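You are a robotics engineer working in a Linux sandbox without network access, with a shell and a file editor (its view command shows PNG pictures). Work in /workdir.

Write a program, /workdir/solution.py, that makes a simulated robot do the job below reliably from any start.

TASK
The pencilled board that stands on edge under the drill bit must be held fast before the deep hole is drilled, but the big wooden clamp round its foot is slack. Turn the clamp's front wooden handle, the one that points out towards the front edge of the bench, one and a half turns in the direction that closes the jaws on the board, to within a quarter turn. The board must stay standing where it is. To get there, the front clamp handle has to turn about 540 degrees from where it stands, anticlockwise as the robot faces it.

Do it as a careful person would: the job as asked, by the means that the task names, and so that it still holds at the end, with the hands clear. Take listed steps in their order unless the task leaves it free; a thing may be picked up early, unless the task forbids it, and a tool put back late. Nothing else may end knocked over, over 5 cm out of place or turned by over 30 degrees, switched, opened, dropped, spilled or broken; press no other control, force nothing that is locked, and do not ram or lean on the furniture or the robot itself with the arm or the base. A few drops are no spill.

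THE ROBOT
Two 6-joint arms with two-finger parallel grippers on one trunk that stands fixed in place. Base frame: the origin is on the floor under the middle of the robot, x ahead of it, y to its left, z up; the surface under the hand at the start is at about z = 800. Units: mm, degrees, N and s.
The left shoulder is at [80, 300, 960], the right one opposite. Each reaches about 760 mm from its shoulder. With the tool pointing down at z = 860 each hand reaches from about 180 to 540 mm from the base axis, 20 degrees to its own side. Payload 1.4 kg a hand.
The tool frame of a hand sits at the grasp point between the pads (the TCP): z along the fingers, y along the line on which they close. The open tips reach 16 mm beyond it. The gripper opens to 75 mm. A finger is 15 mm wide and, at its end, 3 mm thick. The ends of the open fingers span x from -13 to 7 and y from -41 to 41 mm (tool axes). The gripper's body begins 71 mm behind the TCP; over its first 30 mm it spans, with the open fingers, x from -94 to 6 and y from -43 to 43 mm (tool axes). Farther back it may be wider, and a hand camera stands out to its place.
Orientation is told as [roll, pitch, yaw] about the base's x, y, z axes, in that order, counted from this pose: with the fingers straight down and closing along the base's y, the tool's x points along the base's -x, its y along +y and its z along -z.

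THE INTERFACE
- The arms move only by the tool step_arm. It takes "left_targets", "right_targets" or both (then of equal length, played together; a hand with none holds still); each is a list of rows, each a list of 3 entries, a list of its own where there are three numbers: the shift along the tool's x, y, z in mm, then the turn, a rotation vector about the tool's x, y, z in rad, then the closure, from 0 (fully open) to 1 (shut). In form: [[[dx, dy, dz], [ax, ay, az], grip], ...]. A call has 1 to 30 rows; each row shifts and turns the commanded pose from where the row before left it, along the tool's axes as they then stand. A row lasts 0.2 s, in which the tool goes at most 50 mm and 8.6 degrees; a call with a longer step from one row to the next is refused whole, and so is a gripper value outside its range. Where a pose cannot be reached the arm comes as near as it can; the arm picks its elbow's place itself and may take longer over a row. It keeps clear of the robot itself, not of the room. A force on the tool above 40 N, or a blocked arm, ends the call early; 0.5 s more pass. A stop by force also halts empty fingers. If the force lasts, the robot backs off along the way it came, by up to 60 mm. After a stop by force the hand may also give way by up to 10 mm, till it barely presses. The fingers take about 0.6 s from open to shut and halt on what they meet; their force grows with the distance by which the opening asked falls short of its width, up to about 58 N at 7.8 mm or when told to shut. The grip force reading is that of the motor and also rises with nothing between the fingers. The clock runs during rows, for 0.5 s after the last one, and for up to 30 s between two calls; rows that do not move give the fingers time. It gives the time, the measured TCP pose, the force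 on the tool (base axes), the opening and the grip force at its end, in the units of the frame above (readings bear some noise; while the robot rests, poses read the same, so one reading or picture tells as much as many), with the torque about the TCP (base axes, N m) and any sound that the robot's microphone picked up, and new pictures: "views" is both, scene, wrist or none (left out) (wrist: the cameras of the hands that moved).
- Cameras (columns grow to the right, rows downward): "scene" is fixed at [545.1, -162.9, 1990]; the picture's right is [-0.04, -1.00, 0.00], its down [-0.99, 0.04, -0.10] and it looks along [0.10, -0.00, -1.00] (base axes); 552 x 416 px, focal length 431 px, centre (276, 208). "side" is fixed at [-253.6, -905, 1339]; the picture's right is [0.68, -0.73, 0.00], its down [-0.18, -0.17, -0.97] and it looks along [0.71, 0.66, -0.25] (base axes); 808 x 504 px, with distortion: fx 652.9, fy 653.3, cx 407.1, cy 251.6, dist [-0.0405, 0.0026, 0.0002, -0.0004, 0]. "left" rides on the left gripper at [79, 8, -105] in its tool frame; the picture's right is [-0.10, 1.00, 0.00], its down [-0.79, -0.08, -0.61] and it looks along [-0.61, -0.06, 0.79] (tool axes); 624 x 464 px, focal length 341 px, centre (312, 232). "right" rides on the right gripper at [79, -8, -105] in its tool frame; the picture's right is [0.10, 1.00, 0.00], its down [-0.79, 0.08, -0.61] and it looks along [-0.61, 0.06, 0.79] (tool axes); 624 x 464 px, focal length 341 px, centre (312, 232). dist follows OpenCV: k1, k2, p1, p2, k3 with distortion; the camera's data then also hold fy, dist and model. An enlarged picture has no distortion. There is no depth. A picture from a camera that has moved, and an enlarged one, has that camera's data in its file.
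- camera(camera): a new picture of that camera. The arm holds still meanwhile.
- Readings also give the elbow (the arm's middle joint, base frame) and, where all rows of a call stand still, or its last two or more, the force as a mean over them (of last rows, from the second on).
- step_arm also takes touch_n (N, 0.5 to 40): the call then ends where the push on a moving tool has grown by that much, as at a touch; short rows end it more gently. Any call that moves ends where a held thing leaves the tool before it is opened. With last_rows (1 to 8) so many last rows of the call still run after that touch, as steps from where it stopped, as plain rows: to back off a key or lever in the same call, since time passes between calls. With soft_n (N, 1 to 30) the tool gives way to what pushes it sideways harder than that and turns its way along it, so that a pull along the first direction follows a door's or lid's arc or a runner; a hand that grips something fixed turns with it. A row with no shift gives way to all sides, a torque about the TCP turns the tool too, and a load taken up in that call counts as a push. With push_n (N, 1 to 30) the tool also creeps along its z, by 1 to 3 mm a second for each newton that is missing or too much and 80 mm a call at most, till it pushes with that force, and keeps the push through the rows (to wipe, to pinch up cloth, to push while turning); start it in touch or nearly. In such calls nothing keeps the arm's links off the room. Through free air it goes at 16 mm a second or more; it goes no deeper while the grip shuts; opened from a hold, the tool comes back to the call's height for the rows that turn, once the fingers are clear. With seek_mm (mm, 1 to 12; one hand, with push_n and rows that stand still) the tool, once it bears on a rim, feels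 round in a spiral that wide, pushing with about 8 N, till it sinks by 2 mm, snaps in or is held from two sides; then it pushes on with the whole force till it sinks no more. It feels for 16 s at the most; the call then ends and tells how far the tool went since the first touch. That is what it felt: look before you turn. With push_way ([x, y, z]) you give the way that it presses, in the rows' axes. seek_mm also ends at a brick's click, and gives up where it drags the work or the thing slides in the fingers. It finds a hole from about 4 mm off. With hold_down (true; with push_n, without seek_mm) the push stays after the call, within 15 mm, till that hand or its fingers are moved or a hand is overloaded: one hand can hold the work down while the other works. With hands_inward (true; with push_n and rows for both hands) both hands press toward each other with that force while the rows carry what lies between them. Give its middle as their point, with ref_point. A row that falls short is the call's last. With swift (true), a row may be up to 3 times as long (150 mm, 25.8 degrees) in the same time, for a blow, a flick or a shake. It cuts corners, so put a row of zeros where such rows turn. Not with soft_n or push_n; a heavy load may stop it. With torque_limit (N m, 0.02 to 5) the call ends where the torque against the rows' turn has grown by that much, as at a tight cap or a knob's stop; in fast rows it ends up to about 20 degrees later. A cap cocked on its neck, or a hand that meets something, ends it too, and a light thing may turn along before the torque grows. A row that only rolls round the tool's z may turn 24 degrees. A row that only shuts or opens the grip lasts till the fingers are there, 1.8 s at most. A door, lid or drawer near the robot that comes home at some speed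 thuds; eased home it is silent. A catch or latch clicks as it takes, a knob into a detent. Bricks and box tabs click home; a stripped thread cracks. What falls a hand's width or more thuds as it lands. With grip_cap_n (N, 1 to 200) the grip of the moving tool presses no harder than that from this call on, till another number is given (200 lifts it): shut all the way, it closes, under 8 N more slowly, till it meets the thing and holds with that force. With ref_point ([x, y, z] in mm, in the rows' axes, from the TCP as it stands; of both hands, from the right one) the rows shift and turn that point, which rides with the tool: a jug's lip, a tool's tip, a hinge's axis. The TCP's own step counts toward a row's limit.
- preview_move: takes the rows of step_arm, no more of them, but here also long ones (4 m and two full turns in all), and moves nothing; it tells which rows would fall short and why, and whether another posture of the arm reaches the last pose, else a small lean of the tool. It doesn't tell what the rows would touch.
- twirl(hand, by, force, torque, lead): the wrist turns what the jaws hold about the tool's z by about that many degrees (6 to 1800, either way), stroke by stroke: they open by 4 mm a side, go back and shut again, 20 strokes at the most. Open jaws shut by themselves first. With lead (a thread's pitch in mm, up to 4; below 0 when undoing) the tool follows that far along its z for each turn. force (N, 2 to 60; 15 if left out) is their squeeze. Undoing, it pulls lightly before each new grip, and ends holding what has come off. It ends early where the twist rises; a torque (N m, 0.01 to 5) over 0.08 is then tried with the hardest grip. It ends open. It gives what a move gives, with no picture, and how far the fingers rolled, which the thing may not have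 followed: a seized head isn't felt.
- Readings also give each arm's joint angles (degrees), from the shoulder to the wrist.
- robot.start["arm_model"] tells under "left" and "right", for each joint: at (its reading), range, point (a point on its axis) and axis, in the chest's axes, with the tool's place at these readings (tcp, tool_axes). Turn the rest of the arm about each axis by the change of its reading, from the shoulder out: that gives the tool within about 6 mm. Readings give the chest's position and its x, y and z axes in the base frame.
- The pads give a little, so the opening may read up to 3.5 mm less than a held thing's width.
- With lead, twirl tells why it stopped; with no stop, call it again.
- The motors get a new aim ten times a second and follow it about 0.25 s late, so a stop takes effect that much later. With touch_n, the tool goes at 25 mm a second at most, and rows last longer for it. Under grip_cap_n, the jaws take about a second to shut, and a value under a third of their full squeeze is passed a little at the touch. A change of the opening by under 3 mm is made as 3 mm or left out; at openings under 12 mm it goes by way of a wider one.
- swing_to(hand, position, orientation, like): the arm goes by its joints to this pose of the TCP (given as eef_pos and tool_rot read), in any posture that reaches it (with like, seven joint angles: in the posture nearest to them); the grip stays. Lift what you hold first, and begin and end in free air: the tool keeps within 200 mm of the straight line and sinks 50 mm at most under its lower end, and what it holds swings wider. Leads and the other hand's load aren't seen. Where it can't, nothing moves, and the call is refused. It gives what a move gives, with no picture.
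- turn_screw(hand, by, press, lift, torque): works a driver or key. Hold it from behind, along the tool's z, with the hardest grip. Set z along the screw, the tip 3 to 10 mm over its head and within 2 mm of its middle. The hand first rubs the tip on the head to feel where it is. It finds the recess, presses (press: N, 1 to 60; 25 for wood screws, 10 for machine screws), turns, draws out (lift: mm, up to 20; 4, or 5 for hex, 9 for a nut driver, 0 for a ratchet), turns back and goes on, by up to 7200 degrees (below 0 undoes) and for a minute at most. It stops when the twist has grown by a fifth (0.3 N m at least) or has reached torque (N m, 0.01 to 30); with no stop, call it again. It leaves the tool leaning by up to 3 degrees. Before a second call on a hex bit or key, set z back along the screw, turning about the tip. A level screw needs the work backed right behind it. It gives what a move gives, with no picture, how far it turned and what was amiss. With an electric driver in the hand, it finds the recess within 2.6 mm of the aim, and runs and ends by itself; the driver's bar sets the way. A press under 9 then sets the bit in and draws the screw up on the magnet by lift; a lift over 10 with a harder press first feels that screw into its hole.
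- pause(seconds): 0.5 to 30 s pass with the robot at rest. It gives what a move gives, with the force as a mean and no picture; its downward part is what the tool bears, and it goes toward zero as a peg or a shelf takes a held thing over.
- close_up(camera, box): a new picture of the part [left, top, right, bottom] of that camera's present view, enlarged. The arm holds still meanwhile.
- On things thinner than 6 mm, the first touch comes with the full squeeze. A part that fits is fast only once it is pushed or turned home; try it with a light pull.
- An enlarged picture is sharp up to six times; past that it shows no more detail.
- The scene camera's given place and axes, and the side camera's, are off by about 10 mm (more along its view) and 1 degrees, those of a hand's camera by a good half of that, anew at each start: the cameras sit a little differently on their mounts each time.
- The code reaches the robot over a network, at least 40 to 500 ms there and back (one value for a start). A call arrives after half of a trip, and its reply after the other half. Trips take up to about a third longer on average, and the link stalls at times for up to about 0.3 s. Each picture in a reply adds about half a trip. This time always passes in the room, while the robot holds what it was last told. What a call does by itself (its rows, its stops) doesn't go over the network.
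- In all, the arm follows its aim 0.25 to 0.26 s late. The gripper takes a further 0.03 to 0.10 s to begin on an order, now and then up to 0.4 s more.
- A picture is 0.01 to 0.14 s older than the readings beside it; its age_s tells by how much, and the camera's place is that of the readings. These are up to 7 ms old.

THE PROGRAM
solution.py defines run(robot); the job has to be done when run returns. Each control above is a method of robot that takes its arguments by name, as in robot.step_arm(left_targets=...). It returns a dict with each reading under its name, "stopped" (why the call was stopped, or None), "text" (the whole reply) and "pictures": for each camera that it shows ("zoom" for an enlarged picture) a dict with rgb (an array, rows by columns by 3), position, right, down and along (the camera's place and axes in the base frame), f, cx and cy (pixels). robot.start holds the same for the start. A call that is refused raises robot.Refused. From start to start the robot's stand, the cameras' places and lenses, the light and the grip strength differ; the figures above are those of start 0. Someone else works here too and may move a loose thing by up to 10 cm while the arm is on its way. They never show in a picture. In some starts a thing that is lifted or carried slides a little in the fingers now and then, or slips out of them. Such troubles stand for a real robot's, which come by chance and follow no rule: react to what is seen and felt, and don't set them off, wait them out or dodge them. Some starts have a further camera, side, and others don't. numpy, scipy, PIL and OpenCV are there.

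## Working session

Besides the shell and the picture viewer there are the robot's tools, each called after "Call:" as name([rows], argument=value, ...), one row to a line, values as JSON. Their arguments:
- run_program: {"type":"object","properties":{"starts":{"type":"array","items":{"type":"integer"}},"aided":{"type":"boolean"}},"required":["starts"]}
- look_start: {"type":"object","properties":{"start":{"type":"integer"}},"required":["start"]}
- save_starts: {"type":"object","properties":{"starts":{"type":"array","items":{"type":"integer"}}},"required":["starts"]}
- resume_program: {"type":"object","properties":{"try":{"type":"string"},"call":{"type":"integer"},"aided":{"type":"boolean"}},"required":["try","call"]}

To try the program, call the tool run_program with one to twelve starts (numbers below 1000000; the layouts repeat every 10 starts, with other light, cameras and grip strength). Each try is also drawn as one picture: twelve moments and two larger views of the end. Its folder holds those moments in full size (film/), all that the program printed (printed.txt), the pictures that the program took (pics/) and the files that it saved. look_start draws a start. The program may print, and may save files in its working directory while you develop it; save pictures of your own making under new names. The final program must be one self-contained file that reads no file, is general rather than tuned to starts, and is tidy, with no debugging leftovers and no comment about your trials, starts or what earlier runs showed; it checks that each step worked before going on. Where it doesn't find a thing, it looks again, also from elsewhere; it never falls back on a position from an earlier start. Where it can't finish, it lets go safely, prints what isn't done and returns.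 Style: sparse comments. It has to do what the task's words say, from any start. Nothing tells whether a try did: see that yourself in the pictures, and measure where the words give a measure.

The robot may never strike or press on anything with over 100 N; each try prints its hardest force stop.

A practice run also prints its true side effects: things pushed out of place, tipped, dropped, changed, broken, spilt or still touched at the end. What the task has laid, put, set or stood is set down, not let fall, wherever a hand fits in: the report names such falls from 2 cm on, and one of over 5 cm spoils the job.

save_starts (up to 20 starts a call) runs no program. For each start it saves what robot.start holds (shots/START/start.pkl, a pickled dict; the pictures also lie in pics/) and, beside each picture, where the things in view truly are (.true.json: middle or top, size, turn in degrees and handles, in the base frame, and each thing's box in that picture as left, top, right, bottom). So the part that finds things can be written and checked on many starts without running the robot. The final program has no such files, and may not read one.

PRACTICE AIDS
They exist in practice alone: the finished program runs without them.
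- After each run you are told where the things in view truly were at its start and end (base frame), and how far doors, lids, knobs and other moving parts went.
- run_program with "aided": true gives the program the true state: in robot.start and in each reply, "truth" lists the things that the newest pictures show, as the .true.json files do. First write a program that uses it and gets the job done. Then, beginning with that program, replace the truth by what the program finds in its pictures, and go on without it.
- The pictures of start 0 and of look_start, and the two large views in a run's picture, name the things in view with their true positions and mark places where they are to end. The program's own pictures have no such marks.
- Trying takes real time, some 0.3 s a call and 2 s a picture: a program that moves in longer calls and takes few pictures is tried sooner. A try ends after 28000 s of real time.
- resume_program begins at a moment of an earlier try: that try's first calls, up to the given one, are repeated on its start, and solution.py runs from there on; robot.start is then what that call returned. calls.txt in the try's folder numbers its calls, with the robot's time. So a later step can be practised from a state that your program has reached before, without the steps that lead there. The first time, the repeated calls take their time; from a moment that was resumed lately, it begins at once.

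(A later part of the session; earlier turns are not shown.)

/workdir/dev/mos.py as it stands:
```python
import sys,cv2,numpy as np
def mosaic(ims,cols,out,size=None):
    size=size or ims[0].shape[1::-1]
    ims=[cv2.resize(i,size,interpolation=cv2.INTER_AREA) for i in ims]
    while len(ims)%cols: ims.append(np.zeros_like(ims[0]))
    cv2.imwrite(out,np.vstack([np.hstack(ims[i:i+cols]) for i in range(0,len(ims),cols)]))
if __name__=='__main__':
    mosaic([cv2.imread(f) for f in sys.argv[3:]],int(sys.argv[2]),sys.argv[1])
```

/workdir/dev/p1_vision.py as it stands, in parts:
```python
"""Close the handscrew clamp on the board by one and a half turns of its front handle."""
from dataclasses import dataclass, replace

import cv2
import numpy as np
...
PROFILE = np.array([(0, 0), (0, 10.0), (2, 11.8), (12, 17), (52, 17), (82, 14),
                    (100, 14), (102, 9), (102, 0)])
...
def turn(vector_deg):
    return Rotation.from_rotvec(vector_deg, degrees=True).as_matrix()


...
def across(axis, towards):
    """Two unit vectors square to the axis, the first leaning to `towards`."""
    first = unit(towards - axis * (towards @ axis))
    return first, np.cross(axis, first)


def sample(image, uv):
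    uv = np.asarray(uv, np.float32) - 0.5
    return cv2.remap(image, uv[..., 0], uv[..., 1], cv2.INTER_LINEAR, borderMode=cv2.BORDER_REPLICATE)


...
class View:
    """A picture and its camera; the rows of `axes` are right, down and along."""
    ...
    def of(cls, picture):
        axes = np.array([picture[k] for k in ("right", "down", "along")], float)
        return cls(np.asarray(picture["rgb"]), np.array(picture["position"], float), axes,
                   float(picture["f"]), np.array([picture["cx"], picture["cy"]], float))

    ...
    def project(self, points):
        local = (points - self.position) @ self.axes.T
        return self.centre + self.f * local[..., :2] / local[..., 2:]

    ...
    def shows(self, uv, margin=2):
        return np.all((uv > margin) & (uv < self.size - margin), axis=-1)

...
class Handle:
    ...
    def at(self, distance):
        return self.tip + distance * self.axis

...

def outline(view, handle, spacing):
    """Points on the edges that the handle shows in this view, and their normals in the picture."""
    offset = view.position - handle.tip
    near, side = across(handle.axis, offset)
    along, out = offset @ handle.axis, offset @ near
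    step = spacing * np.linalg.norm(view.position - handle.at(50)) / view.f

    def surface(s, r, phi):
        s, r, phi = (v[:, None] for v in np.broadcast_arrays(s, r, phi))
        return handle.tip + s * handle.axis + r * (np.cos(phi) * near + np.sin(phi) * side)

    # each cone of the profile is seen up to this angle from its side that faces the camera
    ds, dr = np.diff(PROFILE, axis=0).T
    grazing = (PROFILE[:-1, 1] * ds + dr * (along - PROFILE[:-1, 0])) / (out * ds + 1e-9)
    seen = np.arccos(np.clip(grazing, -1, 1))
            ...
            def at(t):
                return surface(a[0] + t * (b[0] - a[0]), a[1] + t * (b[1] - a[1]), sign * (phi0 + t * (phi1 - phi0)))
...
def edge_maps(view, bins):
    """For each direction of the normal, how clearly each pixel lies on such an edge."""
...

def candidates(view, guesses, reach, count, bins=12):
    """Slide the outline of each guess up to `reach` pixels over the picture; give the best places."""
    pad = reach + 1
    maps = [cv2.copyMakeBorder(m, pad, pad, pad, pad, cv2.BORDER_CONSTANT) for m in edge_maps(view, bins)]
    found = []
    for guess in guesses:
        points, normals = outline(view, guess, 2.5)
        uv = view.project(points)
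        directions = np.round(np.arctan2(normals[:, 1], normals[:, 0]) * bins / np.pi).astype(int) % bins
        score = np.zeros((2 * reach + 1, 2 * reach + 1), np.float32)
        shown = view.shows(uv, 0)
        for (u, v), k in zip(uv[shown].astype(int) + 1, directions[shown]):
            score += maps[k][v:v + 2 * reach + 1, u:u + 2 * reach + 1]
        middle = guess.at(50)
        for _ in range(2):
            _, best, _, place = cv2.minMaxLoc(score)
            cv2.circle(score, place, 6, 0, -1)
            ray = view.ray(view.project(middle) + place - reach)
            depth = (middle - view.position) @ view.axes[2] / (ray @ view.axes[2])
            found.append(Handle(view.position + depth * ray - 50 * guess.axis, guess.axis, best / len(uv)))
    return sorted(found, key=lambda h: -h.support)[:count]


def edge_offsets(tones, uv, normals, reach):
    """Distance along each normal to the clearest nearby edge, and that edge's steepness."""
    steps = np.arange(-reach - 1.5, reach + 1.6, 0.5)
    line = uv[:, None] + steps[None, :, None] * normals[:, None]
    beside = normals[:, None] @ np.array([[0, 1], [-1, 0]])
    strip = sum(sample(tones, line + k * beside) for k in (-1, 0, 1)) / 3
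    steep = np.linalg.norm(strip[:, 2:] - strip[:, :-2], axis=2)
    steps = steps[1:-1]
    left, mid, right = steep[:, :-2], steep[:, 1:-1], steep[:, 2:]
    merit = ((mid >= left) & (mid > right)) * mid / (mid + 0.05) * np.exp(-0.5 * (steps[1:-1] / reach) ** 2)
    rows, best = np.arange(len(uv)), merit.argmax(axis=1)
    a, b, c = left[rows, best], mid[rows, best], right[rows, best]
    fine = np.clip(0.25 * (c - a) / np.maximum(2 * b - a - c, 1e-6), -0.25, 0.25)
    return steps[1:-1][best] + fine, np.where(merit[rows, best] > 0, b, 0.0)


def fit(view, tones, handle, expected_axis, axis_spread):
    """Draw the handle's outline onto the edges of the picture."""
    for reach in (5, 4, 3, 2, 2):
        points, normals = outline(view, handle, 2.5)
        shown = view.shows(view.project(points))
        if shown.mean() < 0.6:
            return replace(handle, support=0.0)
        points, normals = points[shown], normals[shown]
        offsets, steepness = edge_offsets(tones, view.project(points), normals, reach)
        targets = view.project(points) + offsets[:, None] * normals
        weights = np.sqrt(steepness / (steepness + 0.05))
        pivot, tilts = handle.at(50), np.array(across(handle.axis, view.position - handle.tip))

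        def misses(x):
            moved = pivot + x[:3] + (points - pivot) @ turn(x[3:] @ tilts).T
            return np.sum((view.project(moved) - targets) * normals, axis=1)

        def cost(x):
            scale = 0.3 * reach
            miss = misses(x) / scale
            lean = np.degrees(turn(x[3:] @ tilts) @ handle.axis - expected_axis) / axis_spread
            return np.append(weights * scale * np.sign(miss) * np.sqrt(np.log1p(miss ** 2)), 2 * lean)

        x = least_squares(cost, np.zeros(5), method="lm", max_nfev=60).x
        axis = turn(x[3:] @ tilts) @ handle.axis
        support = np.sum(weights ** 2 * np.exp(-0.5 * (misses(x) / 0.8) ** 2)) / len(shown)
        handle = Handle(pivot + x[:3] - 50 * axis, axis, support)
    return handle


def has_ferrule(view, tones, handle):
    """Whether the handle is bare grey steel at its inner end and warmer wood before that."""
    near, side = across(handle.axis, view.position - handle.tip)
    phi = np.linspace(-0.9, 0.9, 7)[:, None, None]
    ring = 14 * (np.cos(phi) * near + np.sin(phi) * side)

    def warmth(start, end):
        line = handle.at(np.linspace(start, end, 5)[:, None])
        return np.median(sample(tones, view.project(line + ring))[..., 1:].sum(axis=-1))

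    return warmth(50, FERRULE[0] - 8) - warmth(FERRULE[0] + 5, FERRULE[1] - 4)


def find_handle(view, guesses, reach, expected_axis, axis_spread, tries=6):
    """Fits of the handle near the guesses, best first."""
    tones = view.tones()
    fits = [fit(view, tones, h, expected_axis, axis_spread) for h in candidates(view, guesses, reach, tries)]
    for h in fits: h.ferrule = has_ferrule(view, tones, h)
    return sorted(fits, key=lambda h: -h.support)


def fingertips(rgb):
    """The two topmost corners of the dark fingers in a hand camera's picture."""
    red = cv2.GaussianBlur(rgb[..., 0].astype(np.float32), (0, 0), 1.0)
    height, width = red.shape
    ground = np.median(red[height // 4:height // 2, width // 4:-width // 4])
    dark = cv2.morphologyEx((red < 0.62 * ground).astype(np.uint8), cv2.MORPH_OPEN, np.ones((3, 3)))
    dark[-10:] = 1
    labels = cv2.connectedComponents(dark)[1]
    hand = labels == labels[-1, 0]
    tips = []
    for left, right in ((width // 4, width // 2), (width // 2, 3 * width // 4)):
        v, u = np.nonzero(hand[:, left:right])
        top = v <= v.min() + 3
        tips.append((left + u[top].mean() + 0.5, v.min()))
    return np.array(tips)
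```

```bash
cd /workdir; cat > dev/t6.py <<'E'
import sys,time,json;sys.path.insert(0,'dev')
from t5 import *
np.set_printoptions(precision=2,suppress=True,linewidth=170)
def pivot(i):
    return np.array([t for t in json.load(open(f'shots/{i}/pics/000_scene.true.json'))['things'] if t['name']=='front clamp handle'][0]['pivot'])
for i in range(60):
    s=pickle.load(open(f'shots/{i}/start.pkl','rb'))
    v=View.of(s['pictures']['scene']);T=pivot(i)-102*X
    gs=[Handle(np.array([500,0,z]),turn(yaw*Z)@X) for z in (880,980,1070,1150) for yaw in range(-30,31,6)]
    t0=time.time();F=find_handle(v,gs,300,X,10,tries=20);t0=time.time()-t0
    d=[np.linalg.norm(v.project(f.at(50))-v.project(T+50*X)) for f in F]
    good=[f for f,e in zip(F,d) if e<16];bad=[f for f,e in zip(F,d) if e>=16]
    print(i,'side' in s['pictures'],'%.1f'%t0,'good',[('%.2f %.1f'%(f.support,f.ferrule),(f.tip-T).round()) for f in good[:1]],len(good),'bad',['%.2f %.1f'%(f.support,f.ferrule) for f in bad[:2]])
E
python3 dev/t6.py
```

```text
0 True 1.3 good [('0.71 1.3', array([-5.,  1., -7.]))] 2 bad ['0.58 -0.0', '0.53 -0.2']
1 True 1.4 good [('0.68 1.3', array([ -8.,  -1., -48.]))] 2 bad ['0.59 1.7', '0.59 1.7']
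2 True 1.3 good [] 0 bad ['0.64 -0.6', '0.62 0.3']
3 True 1.4 good [('0.70 1.2', array([  4.,  18., -35.]))] 4 bad ['0.48 0.6', '0.42 0.5']
4 True 1.3 good [('0.68 1.3', array([-25.,  20., -33.]))] 2 bad ['0.57 0.2', '0.54 0.1']
5 True 1.2 good [('0.74 0.8', array([ 27.,  25., -40.]))] 4 bad ['0.58 0.1', '0.58 0.1']
6 True 1.3 good [('0.71 1.2', array([ 9., 10.,  4.]))] 2 bad ['0.66 0.1', '0.65 0.1']
7 True 1.2 good [('0.73 1.3', array([  4.,   5., -20.]))] 14 bad ['0.52 -0.1', '0.51 -0.1']
8 True 1.2 good [] 0 bad ['0.62 0.2', '0.61 0.2']
9 True 1.2 good [('0.71 1.3', array([-14.,  11., -41.]))] 6 bad ['0.62 0.2', '0.61 0.3']
10 True 1.4 good [('0.71 1.3', array([ 4.,  4., -0.]))] 2 bad ['0.56 0.4', '0.48 -0.0']
11 True 1.3 good [('0.75 1.3', array([-6.,  5.,  2.]))] 6 bad ['0.55 -0.0', '0.52 1.8']
12 True 1.4 good [('0.70 1.2', array([  0., -14., -13.]))] 2 bad ['0.59 -0.1', '0.58 0.1']
13 True 1.3 good [('0.70 0.9', array([ 33.,   7., -83.]))] 2 bad ['0.58 -0.2', '0.55 -0.1']
14 True 1.3 good [('0.59 1.1', array([ -6., -11.,  -4.]))] 1 bad ['0.59 -0.0', '0.46 0.1']
15 True 1.3 good [] 0 bad ['0.55 0.1', '0.51 0.0']
16 True 1.2 good [('0.68 1.3', array([-3., 13.,  2.]))] 1 bad ['0.53 0.1', '0.51 1.0']
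17 True 1.2 good [('0.70 1.0', array([  7.,  24., -35.]))] 3 bad ['0.58 -1.2', '0.53 1.4']
18 True 1.2 good [('0.68 1.2', array([  1.,  -3., -20.]))] 2 bad ['0.60 0.0', '0.59 0.1']
19 True 1.2 good [('0.62 1.1', array([ 13.,   3., -52.]))] 2 bad ['0.54 -0.0', '0.54 -0.0']
20 True 1.2 good [('0.68 1.2', array([  7.,  26., -22.]))] 1 bad ['0.61 -0.6', '0.57 -0.1']
21 True 1.2 good [('0.67 1.0', array([ -5.,   0., -41.]))] 11 bad ['0.48 -0.0', '0.44 -0.0']
22 True 1.2 good [] 0 bad ['0.64 0.2', '0.63 0.7']
23 True 1.2 good [('0.71 1.2', array([ 40.,  -4., -38.]))] 2 bad ['0.64 0.0', '0.60 -0.0']
24 True 1.1 good [('0.75 1.2', array([ 4., -2., -3.]))] 6 bad ['0.48 1.3', '0.48 1.9']
25 True 1.2 good [('0.66 1.2', array([ 25.,  -2., -47.]))] 1 bad ['0.58 0.2', '0.57 0.1']
26 True 1.2 good [('0.64 1.1', array([  4., -16., -36.]))] 3 bad ['0.60 0.0', '0.57 -0.0']
27 True 1.1 good [('0.74 1.3', array([ 12., -13., -61.]))] 2 bad ['0.66 -0.3', '0.66 -0.2']
28 True 1.2 good [('0.65 1.2', array([ 10.,  10., -44.]))] 3 bad ['0.57 0.1', '0.55 -0.1']
29 True 1.1 good [('0.66 1.3', array([ 14.,  11., -26.]))] 1 bad ['0.56 0.0', '0.53 -0.2']
30 True 1.2 good [('0.70 1.1', array([  8.,  10., -31.]))] 1 bad ['0.61 -0.1', '0.60 -0.1']
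31 True 1.2 good [('0.69 1.3', array([  3.,  34., -37.]))] 4 bad ['0.57 -0.1', '0.55 -0.0']
32 True 1.1 good [('0.65 1.1', array([ 27.,  -3., -39.]))] 1 bad ['0.68 -0.2', '0.60 0.1']
33 True 1.2 good [('0.67 1.2', array([  5.,  -9., -46.]))] 1 bad ['0.67 0.2', '0.61 0.3']
34 True 1.2 good [('0.69 1.3', array([ 3., -2., 19.]))] 4 bad ['0.54 2.0', '0.52 -0.0']
35 True 1.2 good [] 0 bad ['0.63 -0.0', '0.60 -0.0']
36 True 1.1 good [('0.71 1.2', array([ 38.,  -7., -39.]))] 5 bad ['0.55 0.0', '0.54 -0.1']
37 True 1.1 good [('0.73 1.3', array([-6.,  2., -5.]))] 3 bad ['0.59 0.0', '0.57 0.0']
38 True 1.2 good [('0.65 1.1', array([  4., -11., -34.]))] 3 bad ['0.48 -0.8', '0.47 -1.2']
39 True 1.2 good [('0.66 1.2', array([ 22.,   2., -42.]))] 2 bad ['0.54 0.0', '0.54 0.0']
40 True 1.2 good [('0.71 1.2', array([ 5., 29., -6.]))] 8 bad ['0.49 -0.0', '0.48 -0.0']
41 True 1.2 good [('0.68 1.2', array([-13.,  -0., -34.]))] 5 bad ['0.55 -0.0', '0.53 -0.0']
42 True 1.1 good [('0.66 1.1', array([-3., -6., -5.]))] 4 bad ['0.55 -0.1', '0.55 -0.1']
43 True 1.1 good [('0.72 0.9', array([ 29., -16., -51.]))] 2 bad ['0.64 0.2', '0.61 0.0']
44 True 1.1 good [] 0 bad ['0.56 0.1', '0.55 0.2']
45 True 1.1 good [('0.70 0.9', array([ 21., -10., -57.]))] 1 bad ['0.61 0.0', '0.52 0.0']
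46 True 1.2 good [('0.68 1.2', array([10., 24.,  9.]))] 2 bad ['0.55 0.1', '0.50 -0.1']
47 True 1.1 good [('0.71 1.3', array([-3.,  6., 26.]))] 2 bad ['0.47 0.3', '0.47 0.1']
48 True 1.1 good [('0.67 1.1', array([  7.,  -9., -23.]))] 3 bad ['0.62 0.0', '0.59 0.3']
49 True 1.2 good [('0.71 1.2', array([ -9., -11.,  -4.]))] 3 bad ['0.56 0.0', '0.51 0.1']
50 True 1.1 good [('0.64 1.1', array([  9.,  -8., -22.]))] 1 bad ['0.58 0.2', '0.57 0.0']
51 True 1.1 good [] 0 bad ['0.51 -0.2', '0.48 -0.0']
52 True 1.1 good [('0.67 1.3', array([-12.,  17., -41.]))] 2 bad ['0.58 0.0', '0.54 0.2']
53 True 1.1 good [] 0 bad ['0.67 -0.0', '0.63 -0.1']
54 True 1.1 good [('0.72 1.2', array([ 23.,  14., -44.]))] 2 bad ['0.58 0.0', '0.49 -0.0']
55 True 1.1 good [] 0 bad ['0.62 -0.0', '0.61 -0.0']
56 True 1.1 good [] 0 bad ['0.59 0.1', '0.56 0.1']
57 True 1.1 good [('0.65 0.9', array([  3.,  24., -56.]))] 3 bad ['0.54 -0.0', '0.52 -0.0']
58 True 1.1 good [('0.66 1.1', array([ 13., -14., -32.]))] 1 bad ['0.64 0.2', '0.62 0.2']
59 True 1.1 good [('0.73 1.1', array([ 4., -6.,  2.]))] 2 bad ['0.60 0.4', '0.59 0.0']
```

```bash
cd /workdir; python3 - <<'E'
import re
s=open('dev/p1_vision.py').read()
a=s.index('def candidates(');b=s.index('def edge_offsets')
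s=s[:a]+'''def patch(view, handle, start, end):
    """Pixels on the side of the handle that faces the camera, between two distances from its tip."""
    near, side = across(handle.axis, view.position - handle.tip)
    phi = np.linspace(-0.7, 0.7, 3)[:, None, None]
    ring = np.interp(end, *PROFILE[1:-1].T) * (np.cos(phi) * near + np.sin(phi) * side)
    return view.project(handle.at(np.linspace(start, end, 4)[:, None]) + ring)


def ferrule_contrast(view, handle, mean_warmth):
    """From 0 to 1: how clearly warm wood ends in grey steel."""
    wood = np.minimum(mean_warmth(patch(view, handle, 12, 40)), mean_warmth(patch(view, handle, 48, 76)))
    return np.clip((wood - mean_warmth(patch(view, handle, 87, 96))) / 0.7, 0, 1)


def candidates(view, guesses, reach, count, by_colour, bins=12):
    """Slide the outline of each guess up to `reach` pixels over the picture; give the best places."""
    span = 2 * reach + 1
    edges = [np.pad(m, reach) for m in edge_maps(view, bins)]
    warmth = np.pad(view.tones()[..., 1:].sum(axis=2), reach, mode="edge")

    def slid(maps, uv):
        total = np.zeros((span, span), np.float32)
        for image, (u, v), shown in zip(maps, uv.astype(int), view.shows(uv, 0)):
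            if shown:
                total += image[v:v + span, u:u + span]
        return total / len(uv)

    found = []
    for guess in guesses:
        points, normals = outline(view, guess)
        directions = np.round(np.arctan2(normals[:, 1], normals[:, 0]) * bins / np.pi).astype(int) % bins
        score = slid([edges[k] for k in directions], view.project(points))
        if by_colour:
            score *= ferrule_contrast(view, guess, lambda uv: slid(repeat(warmth), uv.reshape(-1, 2)))
        middle = guess.at(50)
        for _ in range(3):
            _, best, _, place = cv2.minMaxLoc(score)
            cv2.circle(score, place, 6, 0, -1)
            ray = view.ray(view.project(middle) + place - reach)
            depth = (middle - view.position) @ view.axes[2] / (ray @ view.axes[2])
            found.append(Handle(view.position + depth * ray - 50 * guess.axis, guess.axis, best))
    return sorted(found, key=lambda h: -h.support)[:count]


'''+s[b:]
a=s.index('def has_ferrule(');b=s.index('def fingertips')
s=s[:a]+'''def find_handle(view, guesses, reach, expected_axis, axis_spread, tries=6, by_colour=False):
    """Fits of the handle near the guesses, best first."""
    tones = view.tones()
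    fits = [fit(view, tones, h, expected_axis, axis_spread)
            for h in candidates(view, guesses, reach, tries, by_colour)]
    if by_colour:
        warmth = tones[..., 1:].sum(axis=2)
        for h in fits:
            h.support *= ferrule_contrast(view, h, lambda uv: sample(warmth, uv).mean())
    return sorted(fits, key=lambda h: -h.support)


'''+s[b:]
s=s.replace('def outline(view, handle, spacing):','def outline(view, handle, spacing=2.5):').replace('outline(view, handle, 2.5)','outline(view, handle)')
s=s.replace('    step = spacing * np.linalg.norm(view.position - handle.at(50)) / view.f\n','')
s=s.replace('from dataclasses import dataclass, replace\n','from dataclasses import dataclass, replace\nfrom itertools import repeat\n')
open('dev/p1_vision.py','w').write(s)
E
cat > dev/t6.py <<'E'
import sys,time,json;sys.path.insert(0,'dev')
from t5 import *
np.set_printoptions(precision=2,suppress=True,linewidth=170)
def pivot(i):
    return np.array([t for t in json.load(open(f'shots/{i}/pics/000_scene.true.json'))['things'] if t['name']=='front clamp handle'][0]['pivot'])
E=[];o=[]
for i in range(60):
    s=pickle.load(open(f'shots/{i}/start.pkl','rb'))
    v=View.of(s['pictures']['scene']);T=pivot(i)-102*X
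    gs=[Handle(np.array([500,0,z]),turn(yaw*Z)@X) for z in (880,980,1070,1150) for yaw in range(-30,31,6)]
    t0=time.time();F=find_handle(v,gs,300,X,10,tries=20,by_colour=True);t0=time.time()-t0
    d=[np.linalg.norm(v.project(f.at(50))-v.project(T+50*X)) for f in F]
    good=[f for f,e in zip(F,d) if e<16];bad=[f for f,e in zip(F,d) if e>=16]
    o.append('%d: %.2f(%d)/%.2f'%(i,good[0].support if good else 0,len(good),bad[0].support if bad else 0))
    if good:E.append(good[0].tip-T)
print('  '.join(o));print(np.mean(E,0),np.std(E,0),t0)
E
python3 dev/t6.py
```

```text
0: 0.71(4)/0.50  1: 0.68(2)/0.58  2: 0.74(5)/0.65  3: 0.70(6)/0.43  4: 0.68(6)/0.46  5: 0.74(3)/0.58  6: 0.71(6)/0.44  7: 0.73(17)/0.44  8: 0.66(5)/0.58  9: 0.71(12)/0.50  10: 0.71(3)/0.48  11: 0.75(7)/0.54  12: 0.71(3)/0.57  13: 0.70(6)/0.63  14: 0.59(6)/0.55  15: 0.70(7)/0.55  16: 0.68(2)/0.51  17: 0.70(4)/0.53  18: 0.68(9)/0.40  19: 0.62(5)/0.39  20: 0.68(5)/0.50  21: 0.67(12)/0.49  22: 0.69(3)/0.60  23: 0.71(5)/0.57  24: 0.75(6)/0.33  25: 0.66(8)/0.54  26: 0.64(8)/0.45  27: 0.74(4)/0.60  28: 0.66(8)/0.48  29: 0.68(5)/0.49  30: 0.71(4)/0.65  31: 0.69(5)/0.49  32: 0.68(7)/0.69  33: 0.68(7)/0.49  34: 0.69(6)/0.54  35: 0.62(10)/0.46  36: 0.71(7)/0.42  37: 0.73(6)/0.42  38: 0.66(10)/0.53  39: 0.66(4)/0.39  40: 0.71(7)/0.46  41: 0.68(7)/0.48  42: 0.66(6)/0.44  43: 0.72(6)/0.60  44: 0.64(5)/0.57  45: 0.70(7)/0.56  46: 0.68(3)/0.46  47: 0.71(4)/0.49  48: 0.67(5)/0.48  49: 0.71(4)/0.43  50: 0.65(3)/0.56  51: 0.65(6)/0.60  52: 0.67(6)/0.44  53: 0.69(7)/0.59  54: 0.72(7)/0.43  55: 0.63(6)/0.54  56: 0.70(6)/0.57  57: 0.66(3)/0.58  58: 0.67(4)/0.57  59: 0.73(7)/0.49
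[  7.36   3.54 -26.84] [13.25 12.29 21.19] 1.1935887336730957
```

```bash
cd /workdir; cat > dev/t7.py <<'E'
import sys,time,json;sys.path.insert(0,'dev')
from t5 import *
import p1_vision as V
np.set_printoptions(precision=2,suppress=True,linewidth=170)
D=[]
for i in range(12):
    L=pickle.load(open(f'runs/004_start{i}/log.pkl','rb'))
    T=np.array([t for t in L[0][1]['truth'] if t['name']=='front clamp handle'][0]['pivot'])+[-102,0,0]
    v=View.of(L[1][1]['pictures']['zoom'])
    gs=[Handle(T+dz*Z,turn(y*Z)@X) for dz in (-60,-30,0,30,60) for y in (-3,0,3)]
    f=find_handle(v,gs,90,X,2,by_colour=True)[0]
    print(i,f.tip-T,np.degrees(f.axis[1:]),'%.2f'%f.support)
    D.append([v,v.tones(),f,X,1.5,T])
for v,f in pickle.load(open('dev/fits.pkl','rb')):
    if f.tip[2]<70: D.append([v,v.tones(),f,f.axis,5,None])
def setp(p):
    V.PROFILE=np.array([(0,0),(0,p[0]),(p[1],p[2]),(p[3],p[4]),(p[5],p[6]),(82,p[7]),(p[8],p[7]),(p[9],p[10]),(p[9],0)]);V.FERRULE=(82.,p[8])
def ev(p):
    setp(p);F=[fit(*d[:5]) for d in D];s=np.array([f.support for f in F])
    return s[:12].mean()+s[12:].mean(),F
p=np.array([10,2,11.8,12,17,52,17,14,100,102,9.]);st=np.array([1,.6,.5,.6,.2,3,.2,.2,.5,.5,1])
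b,F=ev(p)
for it in range(3):
    for k in range(len(p)):
        vals=[]
        for sg in(-1,1):
            q=p.copy();q[k]+=sg*st[k];vals.append(ev(q)[0])
        c=2*b-vals[0]-vals[1];d=(vals[1]-vals[0])/(2*c) if c>0 else np.sign(vals[1]-vals[0])
        p[k]+=np.clip(d,-1,1)*st[k];b,F=ev(p)
    for d,f in zip(D,F): d[2]=f
    E=np.array([f.tip-d[5] for d,f in zip(D[:12],F)])
    print(p,b,E.mean(0),E.std(0))
E
time python3 dev/t7.py
```

```text
0 [-4.54  1.85 -8.66] [ 1.3  -0.45] 0.68
1 [-16.82  -6.89 -20.16] [ 0.91 -1.14] 0.58
2 [ -1.38  -0.55 -18.88] [ 0.02 -0.35] 0.64
3 [-3.84  4.2  -2.33] [ 0.66 -0.32] 0.68
4 [-28.25  10.41  -0.97] [ 0.78 -0.42] 0.59
5 [ 3.97 24.27 10.55] [0.13 0.09] 0.66
6 [11.23 11.17 -3.85] [ 0.59 -0.09] 0.69
7 [  4.64   2.89 -13.43] [ 0.08 -0.48] 0.70
8 [-16.78   4.78  -1.24] [-0.71 -0.5 ] 0.71
9 [-14.43  -2.3  -11.12] [ 1.36 -0.28] 0.68
10 [ 4.97  4.93 -2.09] [ 0.43 -0.62] 0.68
11 [-4.65  7.7  -5.59] [ 1.44 -0.41] 0.71
[  9.59   1.4   11.87  11.49  17.01  50.23  16.98  13.95  99.51 101.95   8.64] 1.3598291927501798 [-5.65  5.13 -5.74] [10.96  7.56  8.46]
[ 10.13   1.2   11.84  11.57  17.    49.96  16.97  13.94  99.39 101.98   8.35] 1.361973803300378 [-5.57  5.16 -5.88] [11.05  7.59  8.13]
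[ 10.02   1.22  11.83  11.61  17.    49.94  16.97  13.93  99.4  102.08   8.02] 1.3612038183608848 [-5.63  5.12 -5.64] [11.03  7.6   8.18]
real	2m13.740s
user	2m13.301s
sys	0m0.504s
```

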